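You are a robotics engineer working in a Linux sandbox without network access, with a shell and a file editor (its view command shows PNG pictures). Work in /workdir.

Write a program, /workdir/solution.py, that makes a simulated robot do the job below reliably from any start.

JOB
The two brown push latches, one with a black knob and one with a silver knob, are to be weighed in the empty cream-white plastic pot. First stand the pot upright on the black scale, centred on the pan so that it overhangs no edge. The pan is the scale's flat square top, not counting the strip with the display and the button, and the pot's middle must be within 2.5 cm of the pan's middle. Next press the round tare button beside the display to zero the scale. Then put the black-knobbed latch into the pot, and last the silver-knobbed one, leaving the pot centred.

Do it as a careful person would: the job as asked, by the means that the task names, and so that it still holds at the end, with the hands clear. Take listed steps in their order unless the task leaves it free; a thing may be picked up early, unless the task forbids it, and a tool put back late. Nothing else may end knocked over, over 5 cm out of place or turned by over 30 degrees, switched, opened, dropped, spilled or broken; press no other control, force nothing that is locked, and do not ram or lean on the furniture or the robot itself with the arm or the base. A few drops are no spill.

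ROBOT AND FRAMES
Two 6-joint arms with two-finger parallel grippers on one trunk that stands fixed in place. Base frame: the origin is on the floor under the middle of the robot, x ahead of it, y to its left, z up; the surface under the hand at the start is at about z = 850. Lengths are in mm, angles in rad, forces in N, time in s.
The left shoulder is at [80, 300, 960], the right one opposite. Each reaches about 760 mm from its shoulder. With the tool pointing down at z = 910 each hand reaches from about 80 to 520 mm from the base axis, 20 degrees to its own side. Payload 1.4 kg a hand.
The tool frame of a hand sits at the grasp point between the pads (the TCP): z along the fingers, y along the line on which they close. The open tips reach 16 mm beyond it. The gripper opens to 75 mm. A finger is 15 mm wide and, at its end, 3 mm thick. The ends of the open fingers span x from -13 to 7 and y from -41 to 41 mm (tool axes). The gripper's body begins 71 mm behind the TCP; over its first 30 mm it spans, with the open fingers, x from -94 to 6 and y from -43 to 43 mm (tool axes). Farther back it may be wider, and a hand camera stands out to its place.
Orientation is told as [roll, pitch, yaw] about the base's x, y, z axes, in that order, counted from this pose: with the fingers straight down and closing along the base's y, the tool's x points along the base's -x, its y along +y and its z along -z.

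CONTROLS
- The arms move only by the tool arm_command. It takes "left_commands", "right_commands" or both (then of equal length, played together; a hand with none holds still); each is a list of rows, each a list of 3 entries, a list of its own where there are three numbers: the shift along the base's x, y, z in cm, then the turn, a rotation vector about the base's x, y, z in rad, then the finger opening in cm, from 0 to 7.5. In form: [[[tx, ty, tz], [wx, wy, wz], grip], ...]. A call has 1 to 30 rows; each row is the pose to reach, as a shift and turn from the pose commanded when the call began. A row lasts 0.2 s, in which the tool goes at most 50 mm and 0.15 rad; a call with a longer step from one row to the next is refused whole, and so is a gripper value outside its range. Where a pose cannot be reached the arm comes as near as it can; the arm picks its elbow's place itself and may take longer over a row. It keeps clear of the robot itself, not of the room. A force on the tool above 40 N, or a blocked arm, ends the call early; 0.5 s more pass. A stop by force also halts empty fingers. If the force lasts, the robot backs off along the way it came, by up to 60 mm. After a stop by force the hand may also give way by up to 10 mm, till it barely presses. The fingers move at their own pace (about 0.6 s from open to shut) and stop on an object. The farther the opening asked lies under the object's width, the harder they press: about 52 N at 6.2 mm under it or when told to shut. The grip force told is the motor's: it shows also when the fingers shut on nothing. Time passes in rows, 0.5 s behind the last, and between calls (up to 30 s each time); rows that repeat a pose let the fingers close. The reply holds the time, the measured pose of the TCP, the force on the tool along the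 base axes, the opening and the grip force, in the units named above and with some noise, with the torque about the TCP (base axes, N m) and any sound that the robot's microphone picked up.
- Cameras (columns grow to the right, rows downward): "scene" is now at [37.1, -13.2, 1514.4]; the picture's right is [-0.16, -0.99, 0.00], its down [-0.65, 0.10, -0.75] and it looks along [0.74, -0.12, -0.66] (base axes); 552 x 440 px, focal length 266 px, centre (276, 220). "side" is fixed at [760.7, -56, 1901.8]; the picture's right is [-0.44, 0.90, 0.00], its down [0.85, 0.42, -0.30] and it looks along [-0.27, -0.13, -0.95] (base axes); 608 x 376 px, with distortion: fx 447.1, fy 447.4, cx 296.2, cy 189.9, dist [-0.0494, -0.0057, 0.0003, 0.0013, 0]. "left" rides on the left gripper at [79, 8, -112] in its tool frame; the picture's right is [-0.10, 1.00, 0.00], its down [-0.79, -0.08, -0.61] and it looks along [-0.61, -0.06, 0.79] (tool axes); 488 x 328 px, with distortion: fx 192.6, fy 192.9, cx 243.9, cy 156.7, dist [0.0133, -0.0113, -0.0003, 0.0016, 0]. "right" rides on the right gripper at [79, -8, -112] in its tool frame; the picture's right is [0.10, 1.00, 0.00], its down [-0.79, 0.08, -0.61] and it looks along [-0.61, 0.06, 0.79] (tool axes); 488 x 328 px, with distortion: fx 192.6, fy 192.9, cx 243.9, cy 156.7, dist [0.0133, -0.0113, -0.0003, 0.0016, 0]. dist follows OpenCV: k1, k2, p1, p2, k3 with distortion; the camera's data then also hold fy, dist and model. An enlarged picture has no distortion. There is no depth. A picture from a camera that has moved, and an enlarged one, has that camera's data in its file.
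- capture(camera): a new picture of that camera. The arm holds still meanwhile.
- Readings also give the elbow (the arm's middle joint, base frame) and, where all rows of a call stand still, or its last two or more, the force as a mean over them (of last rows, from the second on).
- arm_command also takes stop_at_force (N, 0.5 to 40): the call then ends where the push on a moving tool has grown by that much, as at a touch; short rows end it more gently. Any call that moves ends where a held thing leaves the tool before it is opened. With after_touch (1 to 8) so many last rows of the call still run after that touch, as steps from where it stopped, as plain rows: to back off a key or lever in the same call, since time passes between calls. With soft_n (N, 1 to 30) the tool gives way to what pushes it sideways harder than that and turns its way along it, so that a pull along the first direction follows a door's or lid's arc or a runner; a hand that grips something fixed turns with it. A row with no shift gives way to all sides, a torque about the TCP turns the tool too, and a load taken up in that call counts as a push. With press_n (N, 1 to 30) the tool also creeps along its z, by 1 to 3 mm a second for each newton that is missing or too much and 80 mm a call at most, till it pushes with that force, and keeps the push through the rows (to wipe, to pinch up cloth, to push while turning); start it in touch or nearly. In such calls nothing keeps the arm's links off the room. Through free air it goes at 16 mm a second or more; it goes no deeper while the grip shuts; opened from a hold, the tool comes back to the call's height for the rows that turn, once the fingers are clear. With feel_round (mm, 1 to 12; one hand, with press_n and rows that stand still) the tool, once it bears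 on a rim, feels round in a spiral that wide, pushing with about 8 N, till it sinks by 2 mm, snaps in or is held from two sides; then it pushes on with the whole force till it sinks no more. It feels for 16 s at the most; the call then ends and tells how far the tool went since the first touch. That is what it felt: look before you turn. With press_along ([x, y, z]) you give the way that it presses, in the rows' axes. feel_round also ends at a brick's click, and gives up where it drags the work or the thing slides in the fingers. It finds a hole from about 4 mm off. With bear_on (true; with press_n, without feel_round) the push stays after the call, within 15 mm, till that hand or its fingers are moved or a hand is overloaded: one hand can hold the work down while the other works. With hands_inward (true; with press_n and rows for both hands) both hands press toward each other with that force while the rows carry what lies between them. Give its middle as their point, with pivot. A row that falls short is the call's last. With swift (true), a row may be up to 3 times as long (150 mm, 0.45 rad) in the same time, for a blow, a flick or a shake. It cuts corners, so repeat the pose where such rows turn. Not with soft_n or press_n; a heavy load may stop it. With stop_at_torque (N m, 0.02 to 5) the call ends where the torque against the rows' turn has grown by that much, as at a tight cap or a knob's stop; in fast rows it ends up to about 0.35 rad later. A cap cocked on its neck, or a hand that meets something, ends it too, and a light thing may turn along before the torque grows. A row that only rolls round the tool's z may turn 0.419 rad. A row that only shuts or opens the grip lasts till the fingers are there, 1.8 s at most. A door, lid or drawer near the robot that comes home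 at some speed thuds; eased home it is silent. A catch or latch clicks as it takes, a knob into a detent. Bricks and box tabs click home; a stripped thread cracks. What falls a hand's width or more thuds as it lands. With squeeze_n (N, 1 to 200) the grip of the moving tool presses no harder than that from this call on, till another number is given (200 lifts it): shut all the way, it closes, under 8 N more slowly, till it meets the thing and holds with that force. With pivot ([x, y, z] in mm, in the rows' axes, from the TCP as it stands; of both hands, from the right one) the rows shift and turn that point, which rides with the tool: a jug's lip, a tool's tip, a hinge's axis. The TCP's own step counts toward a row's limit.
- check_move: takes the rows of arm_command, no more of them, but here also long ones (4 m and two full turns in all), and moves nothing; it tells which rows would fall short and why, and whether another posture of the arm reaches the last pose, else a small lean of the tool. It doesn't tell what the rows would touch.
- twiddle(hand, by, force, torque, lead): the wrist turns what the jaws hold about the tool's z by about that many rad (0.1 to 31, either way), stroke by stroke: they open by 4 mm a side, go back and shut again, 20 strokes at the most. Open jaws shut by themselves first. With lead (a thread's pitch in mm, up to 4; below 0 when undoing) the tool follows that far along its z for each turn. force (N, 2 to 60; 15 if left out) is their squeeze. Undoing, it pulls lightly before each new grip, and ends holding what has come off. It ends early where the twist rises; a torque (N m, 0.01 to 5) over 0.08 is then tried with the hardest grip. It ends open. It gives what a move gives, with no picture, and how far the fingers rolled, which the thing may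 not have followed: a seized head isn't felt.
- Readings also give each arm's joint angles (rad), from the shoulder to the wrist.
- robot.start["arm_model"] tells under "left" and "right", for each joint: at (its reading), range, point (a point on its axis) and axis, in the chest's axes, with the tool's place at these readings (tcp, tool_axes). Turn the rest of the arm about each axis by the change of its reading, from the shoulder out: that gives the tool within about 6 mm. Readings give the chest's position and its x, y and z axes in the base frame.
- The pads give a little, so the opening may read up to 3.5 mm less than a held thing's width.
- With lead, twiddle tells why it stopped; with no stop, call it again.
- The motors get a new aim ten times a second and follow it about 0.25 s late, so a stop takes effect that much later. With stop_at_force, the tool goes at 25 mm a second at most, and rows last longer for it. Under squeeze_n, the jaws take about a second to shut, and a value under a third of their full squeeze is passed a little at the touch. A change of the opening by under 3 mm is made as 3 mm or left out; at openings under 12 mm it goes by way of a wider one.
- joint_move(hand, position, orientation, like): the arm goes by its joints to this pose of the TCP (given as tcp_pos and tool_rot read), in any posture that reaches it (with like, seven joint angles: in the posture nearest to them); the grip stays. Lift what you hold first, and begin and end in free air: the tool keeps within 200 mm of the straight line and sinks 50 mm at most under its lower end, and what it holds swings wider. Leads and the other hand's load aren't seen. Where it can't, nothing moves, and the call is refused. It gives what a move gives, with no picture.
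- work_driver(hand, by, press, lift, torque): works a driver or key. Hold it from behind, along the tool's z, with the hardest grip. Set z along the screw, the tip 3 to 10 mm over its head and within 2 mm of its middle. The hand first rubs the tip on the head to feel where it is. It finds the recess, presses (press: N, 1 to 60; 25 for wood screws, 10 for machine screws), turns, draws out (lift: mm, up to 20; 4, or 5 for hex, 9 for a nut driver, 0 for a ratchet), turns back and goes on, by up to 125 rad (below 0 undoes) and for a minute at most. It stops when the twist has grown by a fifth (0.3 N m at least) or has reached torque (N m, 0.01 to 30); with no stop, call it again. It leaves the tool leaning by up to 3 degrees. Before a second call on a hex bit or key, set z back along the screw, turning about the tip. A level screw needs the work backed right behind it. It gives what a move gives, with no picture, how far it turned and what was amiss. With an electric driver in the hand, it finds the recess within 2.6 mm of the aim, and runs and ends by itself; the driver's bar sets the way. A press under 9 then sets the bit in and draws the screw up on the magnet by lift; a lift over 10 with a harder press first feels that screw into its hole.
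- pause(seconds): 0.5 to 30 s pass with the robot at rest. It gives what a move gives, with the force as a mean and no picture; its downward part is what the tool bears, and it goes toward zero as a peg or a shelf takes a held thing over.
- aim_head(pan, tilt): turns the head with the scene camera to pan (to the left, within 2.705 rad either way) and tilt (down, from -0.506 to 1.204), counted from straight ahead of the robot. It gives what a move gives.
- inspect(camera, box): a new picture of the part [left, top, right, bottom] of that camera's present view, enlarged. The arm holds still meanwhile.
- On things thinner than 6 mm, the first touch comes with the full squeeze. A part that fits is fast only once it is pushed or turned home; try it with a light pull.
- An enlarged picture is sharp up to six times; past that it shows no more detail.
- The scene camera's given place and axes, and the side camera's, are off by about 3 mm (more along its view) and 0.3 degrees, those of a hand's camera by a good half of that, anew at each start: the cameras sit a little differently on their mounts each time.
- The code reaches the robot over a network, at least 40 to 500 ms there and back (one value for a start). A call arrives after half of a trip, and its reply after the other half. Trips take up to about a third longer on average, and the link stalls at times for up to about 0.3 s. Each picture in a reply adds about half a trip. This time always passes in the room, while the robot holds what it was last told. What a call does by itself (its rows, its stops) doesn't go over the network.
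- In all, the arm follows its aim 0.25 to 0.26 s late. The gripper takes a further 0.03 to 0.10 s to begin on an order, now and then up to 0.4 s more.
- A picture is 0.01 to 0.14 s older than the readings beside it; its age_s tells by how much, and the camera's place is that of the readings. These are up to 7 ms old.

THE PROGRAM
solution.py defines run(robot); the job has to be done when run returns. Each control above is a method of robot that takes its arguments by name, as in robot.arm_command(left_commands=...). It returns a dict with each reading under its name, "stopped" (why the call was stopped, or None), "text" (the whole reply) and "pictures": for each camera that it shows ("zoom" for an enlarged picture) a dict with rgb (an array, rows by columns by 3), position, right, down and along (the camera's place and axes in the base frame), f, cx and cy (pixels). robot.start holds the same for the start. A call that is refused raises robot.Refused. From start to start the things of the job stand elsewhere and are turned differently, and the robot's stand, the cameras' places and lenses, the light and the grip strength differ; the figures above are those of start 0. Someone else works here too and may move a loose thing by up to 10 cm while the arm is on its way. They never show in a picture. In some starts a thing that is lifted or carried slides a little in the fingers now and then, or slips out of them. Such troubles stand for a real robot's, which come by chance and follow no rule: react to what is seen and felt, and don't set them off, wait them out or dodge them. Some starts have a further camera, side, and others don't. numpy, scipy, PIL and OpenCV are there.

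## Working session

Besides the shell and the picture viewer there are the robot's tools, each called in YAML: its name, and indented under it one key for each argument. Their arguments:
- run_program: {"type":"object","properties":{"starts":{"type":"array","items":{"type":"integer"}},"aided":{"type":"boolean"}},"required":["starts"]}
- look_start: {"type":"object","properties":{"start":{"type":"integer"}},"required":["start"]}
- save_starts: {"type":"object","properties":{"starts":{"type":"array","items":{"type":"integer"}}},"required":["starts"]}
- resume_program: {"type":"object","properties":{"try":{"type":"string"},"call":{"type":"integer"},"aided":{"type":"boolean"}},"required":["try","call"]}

Start 0 reads:
t: 0.0
left_tcp_pos: [397.6, 299.8, 886.0]
left_tool_rot: [0.007, -0.002, -0.011]
left_wrist_force: [0.4, -0.6, 0.1]
left_ft_torque: [0.0, 0.01, -0.02]
left_opening: 74.9
left_grasp_force: 0.2
left_joint angles: [0.005, 0.466, 0.0, 1.625, 1.049, 1.578, -0.005]
left_elbow: [199.0, 299.0, 1196.1]
right_tcp_pos: [394.1, -299.3, 885.1]
right_tool_rot: [-0.005, 0.011, 0.009]
right_wrist_force: [-0.4, -0.6, 0.6]
right_ft_torque: [0.0, -0.04, 0.0]
right_opening: 74.9
right_grasp_force: 0.0
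right_joint angles: [0.005, 0.466, 0.0, 1.63, 1.056, 1.576, -0.003]
right_elbow: [198.9, -299.0, 1196.2]
chest position: [0.0, 0.0, 960.0]
chest axes: [[1.0, 0.0, 0.0], [0.0, 1.0, 0.0], [0.0, 0.0, 1.0]]
head pan, tilt: [-0.157, 0.721]
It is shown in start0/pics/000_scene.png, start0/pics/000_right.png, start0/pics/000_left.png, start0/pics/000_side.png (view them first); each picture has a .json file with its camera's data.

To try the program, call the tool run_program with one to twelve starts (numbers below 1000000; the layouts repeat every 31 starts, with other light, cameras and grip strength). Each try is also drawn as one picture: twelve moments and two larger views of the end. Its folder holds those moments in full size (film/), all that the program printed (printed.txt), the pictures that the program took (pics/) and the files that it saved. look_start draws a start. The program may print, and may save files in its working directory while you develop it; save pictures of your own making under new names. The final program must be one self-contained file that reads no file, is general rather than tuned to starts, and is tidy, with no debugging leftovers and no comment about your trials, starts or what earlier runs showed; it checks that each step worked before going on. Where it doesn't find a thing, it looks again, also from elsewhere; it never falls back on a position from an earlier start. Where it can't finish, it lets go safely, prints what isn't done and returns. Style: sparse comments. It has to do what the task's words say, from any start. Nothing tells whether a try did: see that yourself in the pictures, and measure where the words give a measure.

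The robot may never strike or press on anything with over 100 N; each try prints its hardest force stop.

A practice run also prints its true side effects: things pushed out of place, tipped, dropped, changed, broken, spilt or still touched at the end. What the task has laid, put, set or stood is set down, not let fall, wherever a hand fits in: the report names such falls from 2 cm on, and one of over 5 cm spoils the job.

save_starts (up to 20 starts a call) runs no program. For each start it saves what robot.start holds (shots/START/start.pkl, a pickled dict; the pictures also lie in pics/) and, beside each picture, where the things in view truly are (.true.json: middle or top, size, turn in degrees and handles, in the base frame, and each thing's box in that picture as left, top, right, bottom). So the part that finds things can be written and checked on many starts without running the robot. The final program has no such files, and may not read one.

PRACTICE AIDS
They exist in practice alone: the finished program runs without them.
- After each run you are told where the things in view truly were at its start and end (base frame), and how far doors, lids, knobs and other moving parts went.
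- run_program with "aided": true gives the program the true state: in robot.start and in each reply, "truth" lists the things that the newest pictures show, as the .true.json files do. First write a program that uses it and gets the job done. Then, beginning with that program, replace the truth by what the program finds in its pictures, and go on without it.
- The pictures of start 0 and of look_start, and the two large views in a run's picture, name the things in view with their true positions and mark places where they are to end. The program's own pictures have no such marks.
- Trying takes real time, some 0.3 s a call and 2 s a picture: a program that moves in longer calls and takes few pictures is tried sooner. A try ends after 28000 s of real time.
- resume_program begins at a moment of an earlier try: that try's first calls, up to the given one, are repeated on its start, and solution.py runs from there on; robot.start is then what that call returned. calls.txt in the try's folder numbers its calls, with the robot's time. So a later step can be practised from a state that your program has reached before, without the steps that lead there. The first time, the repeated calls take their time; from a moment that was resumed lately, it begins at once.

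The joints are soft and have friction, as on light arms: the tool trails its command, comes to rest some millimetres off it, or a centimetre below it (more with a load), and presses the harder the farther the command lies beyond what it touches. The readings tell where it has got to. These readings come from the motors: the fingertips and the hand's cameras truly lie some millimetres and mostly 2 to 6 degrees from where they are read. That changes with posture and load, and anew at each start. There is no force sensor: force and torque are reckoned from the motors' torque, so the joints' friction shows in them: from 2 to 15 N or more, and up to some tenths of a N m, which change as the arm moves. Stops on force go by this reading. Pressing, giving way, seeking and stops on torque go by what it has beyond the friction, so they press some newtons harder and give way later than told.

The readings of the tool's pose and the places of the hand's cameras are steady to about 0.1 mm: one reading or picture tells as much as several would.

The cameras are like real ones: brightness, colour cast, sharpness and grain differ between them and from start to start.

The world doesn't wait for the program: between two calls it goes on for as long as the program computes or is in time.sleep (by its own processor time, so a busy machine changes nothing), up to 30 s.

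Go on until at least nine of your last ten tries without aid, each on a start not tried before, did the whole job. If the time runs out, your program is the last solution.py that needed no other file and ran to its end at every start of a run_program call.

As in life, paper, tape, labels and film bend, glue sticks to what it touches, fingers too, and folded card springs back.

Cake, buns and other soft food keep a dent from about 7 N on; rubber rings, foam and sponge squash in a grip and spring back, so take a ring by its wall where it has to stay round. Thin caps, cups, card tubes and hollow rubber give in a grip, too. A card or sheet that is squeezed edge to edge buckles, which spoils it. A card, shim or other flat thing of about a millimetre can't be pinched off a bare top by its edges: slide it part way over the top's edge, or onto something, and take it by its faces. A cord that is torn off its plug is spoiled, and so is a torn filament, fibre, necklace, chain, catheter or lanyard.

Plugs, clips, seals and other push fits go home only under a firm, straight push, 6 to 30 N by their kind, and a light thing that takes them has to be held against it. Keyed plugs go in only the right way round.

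```bash
cd /workdir; ls -laR . | head -50; cat start0/pics/*.json; nproc; free -g; python3 -c "import cv2, scipy, numpy, sys; print(cv2.__version__, scipy.__version__, numpy.__version__, sys.version)"; pip list 2>/dev/null
```

```text
.:
total 16
drwxr-xr-x  4 agent agent 4096 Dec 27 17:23 .
drwxr-xr-x 22 root  root  4096 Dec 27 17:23 ..
drwxr-xr-x  2 agent agent 4096 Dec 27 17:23 pics
drwxr-xr-x  3 agent agent 4096 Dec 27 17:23 start0

./pics:
total 8
drwxr-xr-x 2 agent agent 4096 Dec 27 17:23 .
drwxr-xr-x 4 agent agent 4096 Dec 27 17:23 ..

./start0:
total 12
drwxr-xr-x 3 agent agent 4096 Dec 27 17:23 .
drwxr-xr-x 4 agent agent 4096 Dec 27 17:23 ..
drwxr-xr-x 2 agent agent 4096 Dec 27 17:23 pics

./start0/pics:
total 1036
drwxr-xr-x 2 agent agent   4096 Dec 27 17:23 .
drwxr-xr-x 3 agent agent   4096 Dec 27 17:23 ..
-rw-r--r-- 1 agent agent    275 Jan  1  1970 000_left.json
-rw-r--r-- 1 agent agent 226773 Jan  1  1970 000_left.png
-rw-r--r-- 1 agent agent    274 Jan  1  1970 000_right.json
-rw-r--r-- 1 agent agent 181639 Jan  1  1970 000_right.png
-rw-r--r-- 1 agent agent    196 Jan  1  1970 000_scene.json
-rw-r--r-- 1 agent agent 317731 Jan  1  1970 000_scene.png
-rw-r--r-- 1 agent agent    274 Jan  1  1970 000_side.json
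-rw-r--r-- 1 agent agent 299447 Jan  1  1970 000_side.png
{"position": [318.8, 306.8, 998.1], "right": [0.1099, 0.9939, 0.0078], "down": [0.7841, -0.0915, 0.6137], "along": [0.6107, -0.0613, -0.7894], "f": 192.6, "cx": 243.9, "cy": 156.7, "fy": 192.9, "dist": [0.0133, -0.0113, -0.0003, 0.0016, 0], "model": "radial", "age_s": 0.031}{"position": [316.5, -307.0, 998.2], "right": [-0.1052, 0.9945, -0.003], "down": [0.7927, 0.0857, 0.6034], "along": [0.6004, 0.0611, -0.7974], "f": 192.6, "cx": 243.9, "cy": 156.7, "fy": 192.9, "dist": [0.0133, -0.0113, -0.0003, 0.0016, 0], "model": "radial", "age_s": 0.02}{"position": [37.1, -13.2, 1514.4], "right": [-0.1564, -0.9877, 0.0], "down": [-0.6517, 0.1032, -0.7514], "along": [0.7422, -0.1175, -0.6598], "f": 265.8, "cx": 276.0, "cy": 220.0, "age_s": 0.025}{"position": [760.7, -56.0, 1901.8], "right": [-0.4405, 0.8977, 0.0], "down": [0.855, 0.4196, -0.3049], "along": [-0.2737, -0.1343, -0.9524], "f": 447.1, "cx": 296.2, "cy": 189.9, "fy": 447.4, "dist": [-0.0494, -0.0057, 0.0003, 0.0013, 0], "model": "radial", "age_s": 0.024}2
               total        used        free      shared  buff/cache   available
Mem:               3           0           3           0           0           3
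Swap:              0           0           0
4.12.0 1.16.1 2.3.5 3.13.15 (main, Aug  5 2026, 12:25:43) [GCC 15.3.0]
```

View /workdir/start0/pics/000_scene.png

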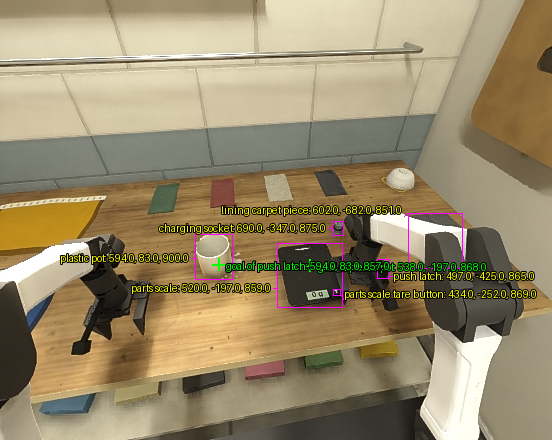

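View /workdir/start0/pics/000_right.png

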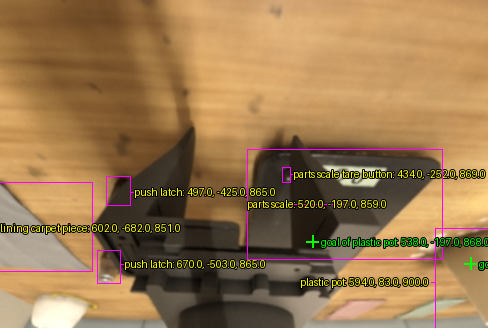

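View /workdir/start0/pics/000_left.png

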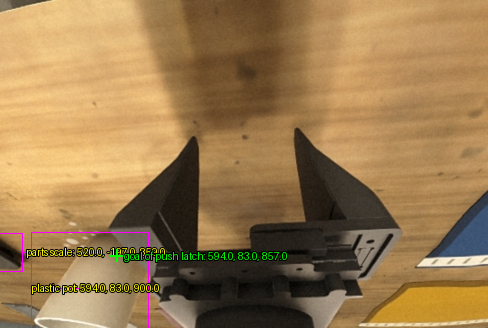

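View /workdir/start0/pics/000_side.png

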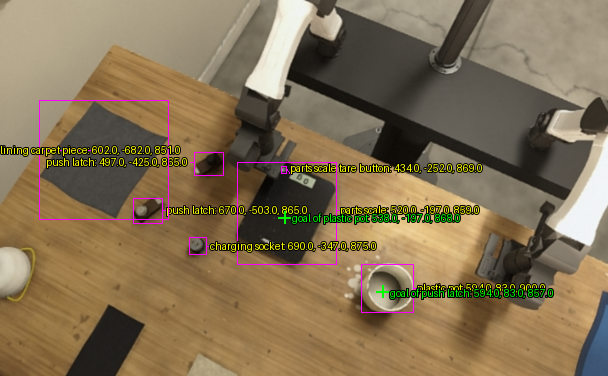

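save_starts:
  starts: [0,1,2,3,4,5,6,7,8,9,10,11,12,13,14,15,16,17,18,19]

```text
shots/0: start.pkl, pics/000_scene.true.json, pics/000_right.true.json, pics/000_left.true.json, pics/000_side.true.json
shots/1: start.pkl, pics/000_scene.true.json, pics/000_right.true.json, pics/000_left.true.json, pics/000_side.true.json
shots/2: start.pkl, pics/000_scene.true.json, pics/000_right.true.json, pics/000_left.true.json, pics/000_side.true.json
shots/3: start.pkl, pics/000_scene.true.json, pics/000_right.true.json, pics/000_left.true.json, pics/000_side.true.json
shots/4: start.pkl, pics/000_scene.true.json, pics/000_right.true.json, pics/000_left.true.json, pics/000_side.true.json
shots/5: start.pkl, pics/000_scene.true.json, pics/000_right.true.json, pics/000_left.true.json, pics/000_side.true.json
shots/6: start.pkl, pics/000_scene.true.json, pics/000_right.true.json, pics/000_left.true.json, pics/000_side.true.json
shots/7: start.pkl, pics/000_scene.true.json, pics/000_right.true.json, pics/000_left.true.json, pics/000_side.true.json
shots/8: start.pkl, pics/000_scene.true.json, pics/000_right.true.json, pics/000_left.true.json, pics/000_side.true.json
shots/9: start.pkl, pics/000_scene.true.json, pics/000_right.true.json, pics/000_left.true.json, pics/000_side.true.json
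shots/10: start.pkl, pics/000_scene.true.json, pics/000_right.true.json, pics/000_left.true.json, pics/000_side.true.json
shots/11: start.pkl, pics/000_scene.true.json, pics/000_right.true.json, pics/000_left.true.json, pics/000_side.true.json
shots/12: start.pkl, pics/000_scene.true.json, pics/000_right.true.json, pics/000_left.true.json, pics/000_side.true.json
shots/13: start.pkl, pics/000_scene.true.json, pics/000_right.true.json, pics/000_left.true.json, pics/000_side.true.json
shots/14: start.pkl, pics/000_scene.true.json, pics/000_right.true.json, pics/000_left.true.json, pics/000_side.true.json
shots/15: start.pkl, pics/000_scene.true.json, pics/000_right.true.json, pics/000_left.true.json, pics/000_side.true.json
shots/16: start.pkl, pics/000_scene.true.json, pics/000_right.true.json, pics/000_left.true.json, pics/000_side.true.json
shots/17: start.pkl, pics/000_scene.true.json, pics/000_right.true.json, pics/000_left.true.json, pics/000_side.true.json
shots/18: start.pkl, pics/000_scene.true.json, pics/000_right.true.json, pics/000_left.true.json, pics/000_side.true.json
shots/19: start.pkl, pics/000_scene.true.json, pics/000_right.true.json, pics/000_left.true.json, pics/000_side.true.json
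```

```bash
cd /workdir; ls . shots shots/0 shots/0/pics; cat shots/0/pics/000_scene.true.json; echo; cat shots/0/pics/000_side.true.json; python3 - <<'E'
import pickle
d=pickle.load(open('shots/0/start.pkl','rb'))
for k,v in d.items():
    if k=='pictures':
        for c,p in v.items(): print(c,{a:(b.shape if a=='rgb' else b) for a,b in p.items()})
    else: print(k,repr(v))
E
```

```text
.:
pics
shots
start0

shots:
0
1
10
11
12
13
14
15
16
17
18
19
2
3
4
5
6
7
8
9

shots/0:
pics
start.pkl

shots/0/pics:
000_left.json
000_left.png
000_left.true.json
000_right.json
000_right.png
000_right.true.json
000_scene.json
000_scene.png
000_scene.true.json
000_side.json
000_side.png
000_side.true.json
{"time_s": 0.0, "things": [{"name": "plastic pot", "centre": [594.0, 83.0, 900.0], "size": [98.0, 96.0, 100.0], "yaw": -139.0, "tilt": 0, "foot_top_z": [850.0, 950.0], "box": [195, 234, 232, 279]}, {"name": "parts scale pan", "top": [538.0, -197.0, 868.0], "size": [146.0, 140.0], "yaw": -90.0}, {"name": "parts scale tare button", "centre": [434.0, -252.0, 869.0], "handles": [[434.0, -252.0, 871.0]], "moves": "slides", "axis": [0.0, 0.0, -1.0], "now": -0.0, "shut_open": [0.0, 2.0], "box": [333, 289, 340, 295]}, {"name": "push latch", "centre": [497.0, -425.0, 865.0], "size": [62.0, 34.0, 30.0], "yaw": -30.0, "tilt": 0, "foot_top_z": [850.0, 880.0], "box": [377, 259, 389, 278]}, {"name": "push latch", "centre": [670.0, -503.0, 865.0], "size": [62.0, 34.0, 30.0], "yaw": 157.0, "tilt": 0, "foot_top_z": [850.0, 880.0]}, {"name": "parts scale", "centre": [520.0, -197.0, 859.0], "size": [170.0, 220.0, 18.0], "yaw": -90.0, "tilt": 0, "foot_top_z": [850.0, 868.0], "box": [277, 243, 342, 307]}, {"name": "charging socket", "centre": [690.0, -347.0, 875.0], "size": [38.0, 38.0, 50.0], "yaw":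 0.0, "tilt": 0, "foot_top_z": [850.0, 900.0], "box": [332, 221, 343, 235]}, {"name": "lining carpet piece", "centre": [602.0, -682.0, 851.0], "corners": [[721.0, -563.0, 851.0], [480.0, -557.0, 854.0], [475.0, -795.0, 851.0], [716.0, -802.0, 852.0]], "top_z": 854.0, "own_corners": [[480.0, -557.0, 854.0], [475.0, -795.0, 851.0], [716.0, -802.0, 852.0], [721.0, -563.0, 851.0]], "lies_open": 1.0, "box": [408, 213, 462, 268]}]}
{"time_s": 0.0, "things": [{"name": "plastic pot", "centre": [594.0, 83.0, 900.0], "size": [98.0, 96.0, 100.0], "yaw": -139.0, "tilt": 0, "foot_top_z": [850.0, 950.0], "box": [361, 264, 413, 312]}, {"name": "parts scale pan", "top": [538.0, -197.0, 868.0], "size": [146.0, 140.0], "yaw": -90.0}, {"name": "parts scale tare button", "centre": [434.0, -252.0, 869.0], "handles": [[434.0, -252.0, 871.0]], "moves": "slides", "axis": [0.0, 0.0, -1.0], "now": -0.0, "shut_open": [0.0, 2.0], "box": [281, 166, 286, 173]}, {"name": "push latch", "centre": [497.0, -425.0, 865.0], "size": [62.0, 34.0, 30.0], "yaw": -30.0, "tilt": 0, "foot_top_z": [850.0, 880.0], "box": [194, 152, 223, 175]}, {"name": "push latch", "centre": [670.0, -503.0, 865.0], "size": [62.0, 34.0, 30.0], "yaw": 157.0, "tilt": 0, "foot_top_z": [850.0, 880.0], "box": [133, 198, 162, 223]}, {"name": "parts scale", "centre": [520.0, -197.0, 859.0], "size": [170.0, 220.0, 18.0], "yaw": -90.0, "tilt": 0, "foot_top_z": [850.0, 868.0], "box": [237, 162, 336, 264]}, {"name": "charging socket", "centre": [690.0, -347.0, 875.0], "size": [38.0, 38.0, 50.0], "yaw": 0.0, "tilt": 0, "foot_top_z": [850.0, 900.0], "box": [189, 237, 206, 254]}, {"name": "lining carpet piece", "centre": [602.0, -682.0, 851.0], "corners": [[721.0, -563.0, 851.0], [480.0, -557.0, 854.0], [475.0, -795.0, 851.0], [716.0, -802.0, 852.0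]], "top_z": 854.0, "own_corners": [[480.0, -557.0, 854.0], [475.0, -795.0, 851.0], [716.0, -802.0, 852.0], [721.0, -563.0, 851.0]], "lies_open": 1.0, "box": [39, 100, 168, 219]}]}stopped None
text 't: 0.0\nleft_tcp_pos: [397.6, 299.8, 886.0]\nleft_tool_rot: [0.007, -0.002, -0.011]\nleft_wrist_force: [0.4, -0.6, 0.1]\nleft_ft_torque: [0.0, 0.01, -0.02]\nleft_opening: 74.9\nleft_grasp_force: 0.2\nleft_joint angles: [0.005, 0.466, 0.0, 1.625, 1.049, 1.578, -0.005]\nleft_elbow: [199.0, 299.0, 1196.1]\nright_tcp_pos: [394.1, -299.3, 885.1]\nright_tool_rot: [-0.005, 0.011, 0.009]\nright_wrist_force: [-0.4, -0.6, 0.6]\nright_ft_torque: [0.0, -0.04, 0.0]\nright_opening: 74.9\nright_grasp_force: 0.0\nright_joint angles: [0.005, 0.466, 0.0, 1.63, 1.056, 1.576, -0.003]\nright_elbow: [198.9, -299.0, 1196.2]\nchest position: [0.0, 0.0, 960.0]\nchest axes: [[1.0, 0.0, 0.0], [0.0, 1.0, 0.0], [0.0, 0.0, 1.0]]\nhead pan, tilt: [-0.157, 0.721]'
t 0.0
left_tcp_pos [397.6, 299.8, 886.0]
left_tool_rot [0.007, -0.002, -0.011]
left_wrist_force [0.4, -0.6, 0.1]
left_ft_torque [0.0, 0.01, -0.02]
left_opening 74.9
left_grasp_force 0.2
left_joint angles [0.005, 0.466, 0.0, 1.625, 1.049, 1.578, -0.005]
left_elbow [199.0, 299.0, 1196.1]
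right_tcp_pos [394.1, -299.3, 885.1]
right_tool_rot [-0.005, 0.011, 0.009]
right_wrist_force [-0.4, -0.6, 0.6]
right_ft_torque [0.0, -0.04, 0.0]
right_opening 74.9
right_grasp_force 0.0
right_joint angles [0.005, 0.466, 0.0, 1.63, 1.056, 1.576, -0.003]
right_elbow [198.9, -299.0, 1196.2]
chest position [0.0, 0.0, 960.0]
chest axes [[1.0, 0.0, 0.0], [0.0, 1.0, 0.0], [0.0, 0.0, 1.0]]
head pan, tilt [-0.157, 0.721]
scene {'position': array([  37.1,  -13.2, 1514.4]), 'right': array([-0.1564, -0.9877,  0.    ]), 'down': array([-0.6517,  0.1032, -0.7514]), 'along': array([ 0.7422, -0.1175, -0.6598]), 'f': 265.8, 'cx': 276.0, 'cy': 220.0, 'age_s': 0.025, 'rgb': (440, 552, 3)}
right {'position': array([ 316.5, -307. ,  998.2]), 'right': array([-0.1052,  0.9945, -0.003 ]), 'down': array([0.7927, 0.0857, 0.6034]), 'along': array([ 0.6004,  0.0611, -0.7974]), 'f': 192.6, 'cx': 243.9, 'cy': 156.7, 'fy': 192.9, 'dist': array([ 0.0133, -0.0113, -0.0003,  0.0016,  0.    ]), 'model': 'radial', 'age_s': 0.02, 'rgb': (328, 488, 3)}
left {'position': array([318.8, 306.8, 998.1]), 'right': array([0.1099, 0.9939, 0.0078]), 'down': array([ 0.7841, -0.0915,  0.6137]), 'along': array([ 0.6107, -0.0613, -0.7894]), 'f': 192.6, 'cx': 243.9, 'cy': 156.7, 'fy': 192.9, 'dist': array([ 0.0133, -0.0113, -0.0003,  0.0016,  0.    ]), 'model': 'radial', 'age_s': 0.031, 'rgb': (328, 488, 3)}
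side {'position': array([ 760.7,  -56. , 1901.8]), 'right': array([-0.4405,  0.8977,  0.    ]), 'down': array([ 0.855 ,  0.4196, -0.3049]), 'along': array([-0.2737, -0.1343, -0.9524]), 'f': 447.1, 'cx': 296.2, 'cy': 189.9, 'fy': 447.4, 'dist': array([-0.0494, -0.0057,  0.0003,  0.0013,  0.    ]), 'model': 'radial', 'age_s': 0.024, 'rgb': (376, 608, 3)}
arm_model {'left': {'at': [0.00506, 0.46565, 0.0, 1.62455, 1.04894, 1.5776, -0.00576], 'range': [[-2.58309, 3.01942], [-1.53589, 2.05949], [0.0, 0.0], [0.03491, 3.05433], [-1.53589, 1.53589], [0.03491, 3.10669], [-2.05949, 2.05949]], 'point': [[60.0, 300.0, -40.9], [80.0, 299.9, 0.0], [80.0, 299.9, 0.0], [198.5, 299.3, 235.9], [441.0, 298.0, 166.3], [480.7, 297.9, 92.4], [441.3, 298.3, 57.0]], 'axis': [[0.0, 0.0, -1.0], [0.0051, 1.0, 0.0], [0.0, 0.0, 0.0], [0.0051, 1.0, 0.0], [0.0051, 1.0, 0.0], [1.0, -0.0051, 0.0024], [-0.0024, -0.0067, 1.0]], 'slides': [False, False, False, False, False, False, False], 'tcp': [397.6, 299.7, -74.1], 'tool_axes': [[-0.9999, 0.0108, -0.0024], [0.0108, 0.9999, 0.0068], [0.0024, 0.0067, -1.0]]}, 'right': {'at': [0.00489, 0.466, 0.0, 1.62979, 1.05662, 1.57568, -0.00419], 'range': [[-2.58309, 3.01942], [-1.53589, 2.05949], [0.0, 0.0], [0.03491, 3.05433], [-1.53589, 1.53589], [0.03491, 3.10669], [-2.05949, 2.05949]], 'point': [[60.0, -300.0, -40.9], [80.0, -299.9, 0.0], [80.0, -299.9, 0.0], [198.6, -299.3, 235.8], [440.7, -298.1, 164.9], [479.4, -297.9, 90.5], [439.5, -298.3, 55.6]], 'axis': [[0.0, 0.0, 1.0], [-0.005, 1.0, 0.0], [0.0, 0.0, 0.0], [-0.005, 1.0, 0.0], [-0.005, 1.0, 0.0], [-0.9999, -0.005, 0.011], [-0.011, -0.0049, -0.9999]], 'slides': [False, False, False, False, False, False, False], 'tcp': [394.1, -299.3, -74.9], 'tool_axes': [[-0.9999, -0.0092, 0.011], [-0.0093, 0.9999, -0.0048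], [-0.011, -0.0049, -0.9999]]}}
```

save_starts:
  starts: [20,21,22,23,24,25,26,27,28,29,30,31,32,33,34,35,36,37,38,39]

```text
shots/20: start.pkl, pics/000_scene.true.json, pics/000_right.true.json, pics/000_left.true.json, pics/000_side.true.json
shots/21: start.pkl, pics/000_scene.true.json, pics/000_right.true.json, pics/000_left.true.json, pics/000_side.true.json
shots/22: start.pkl, pics/000_scene.true.json, pics/000_right.true.json, pics/000_left.true.json, pics/000_side.true.json
shots/23: start.pkl, pics/000_scene.true.json, pics/000_right.true.json, pics/000_left.true.json, pics/000_side.true.json
shots/24: start.pkl, pics/000_scene.true.json, pics/000_right.true.json, pics/000_left.true.json, pics/000_side.true.json
shots/25: start.pkl, pics/000_scene.true.json, pics/000_right.true.json, pics/000_left.true.json, pics/000_side.true.json
shots/26: start.pkl, pics/000_scene.true.json, pics/000_right.true.json, pics/000_left.true.json, pics/000_side.true.json
shots/27: start.pkl, pics/000_scene.true.json, pics/000_right.true.json, pics/000_left.true.json, pics/000_side.true.json
shots/28: start.pkl, pics/000_scene.true.json, pics/000_right.true.json, pics/000_left.true.json, pics/000_side.true.json
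shots/29: start.pkl, pics/000_scene.true.json, pics/000_right.true.json, pics/000_left.true.json, pics/000_side.true.json
shots/30: start.pkl, pics/000_scene.true.json, pics/000_right.true.json, pics/000_left.true.json, pics/000_side.true.json
shots/31: start.pkl, pics/000_scene.true.json, pics/000_right.true.json, pics/000_left.true.json, pics/000_side.true.json
shots/32: start.pkl, pics/000_scene.true.json, pics/000_right.true.json, pics/000_left.true.json, pics/000_side.true.json
shots/33: start.pkl, pics/000_scene.true.json, pics/000_right.true.json, pics/000_left.true.json, pics/000_side.true.json
shots/34: start.pkl, pics/000_scene.true.json, pics/000_right.true.json, pics/000_left.true.json, pics/000_side.true.json
shots/35: start.pkl, pics/000_scene.true.json, pics/000_right.true.json, pics/000_left.true.json, pics/000_side.true.json
shots/36: start.pkl, pics/000_scene.true.json, pics/000_right.true.json, pics/000_left.true.json, pics/000_side.true.json
shots/37: start.pkl, pics/000_scene.true.json, pics/000_right.true.json, pics/000_left.true.json, pics/000_side.true.json
shots/38: start.pkl, pics/000_scene.true.json, pics/000_right.true.json, pics/000_left.true.json, pics/000_side.true.json
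shots/39: start.pkl, pics/000_scene.true.json, pics/000_right.true.json, pics/000_left.true.json, pics/000_side.true.json
```

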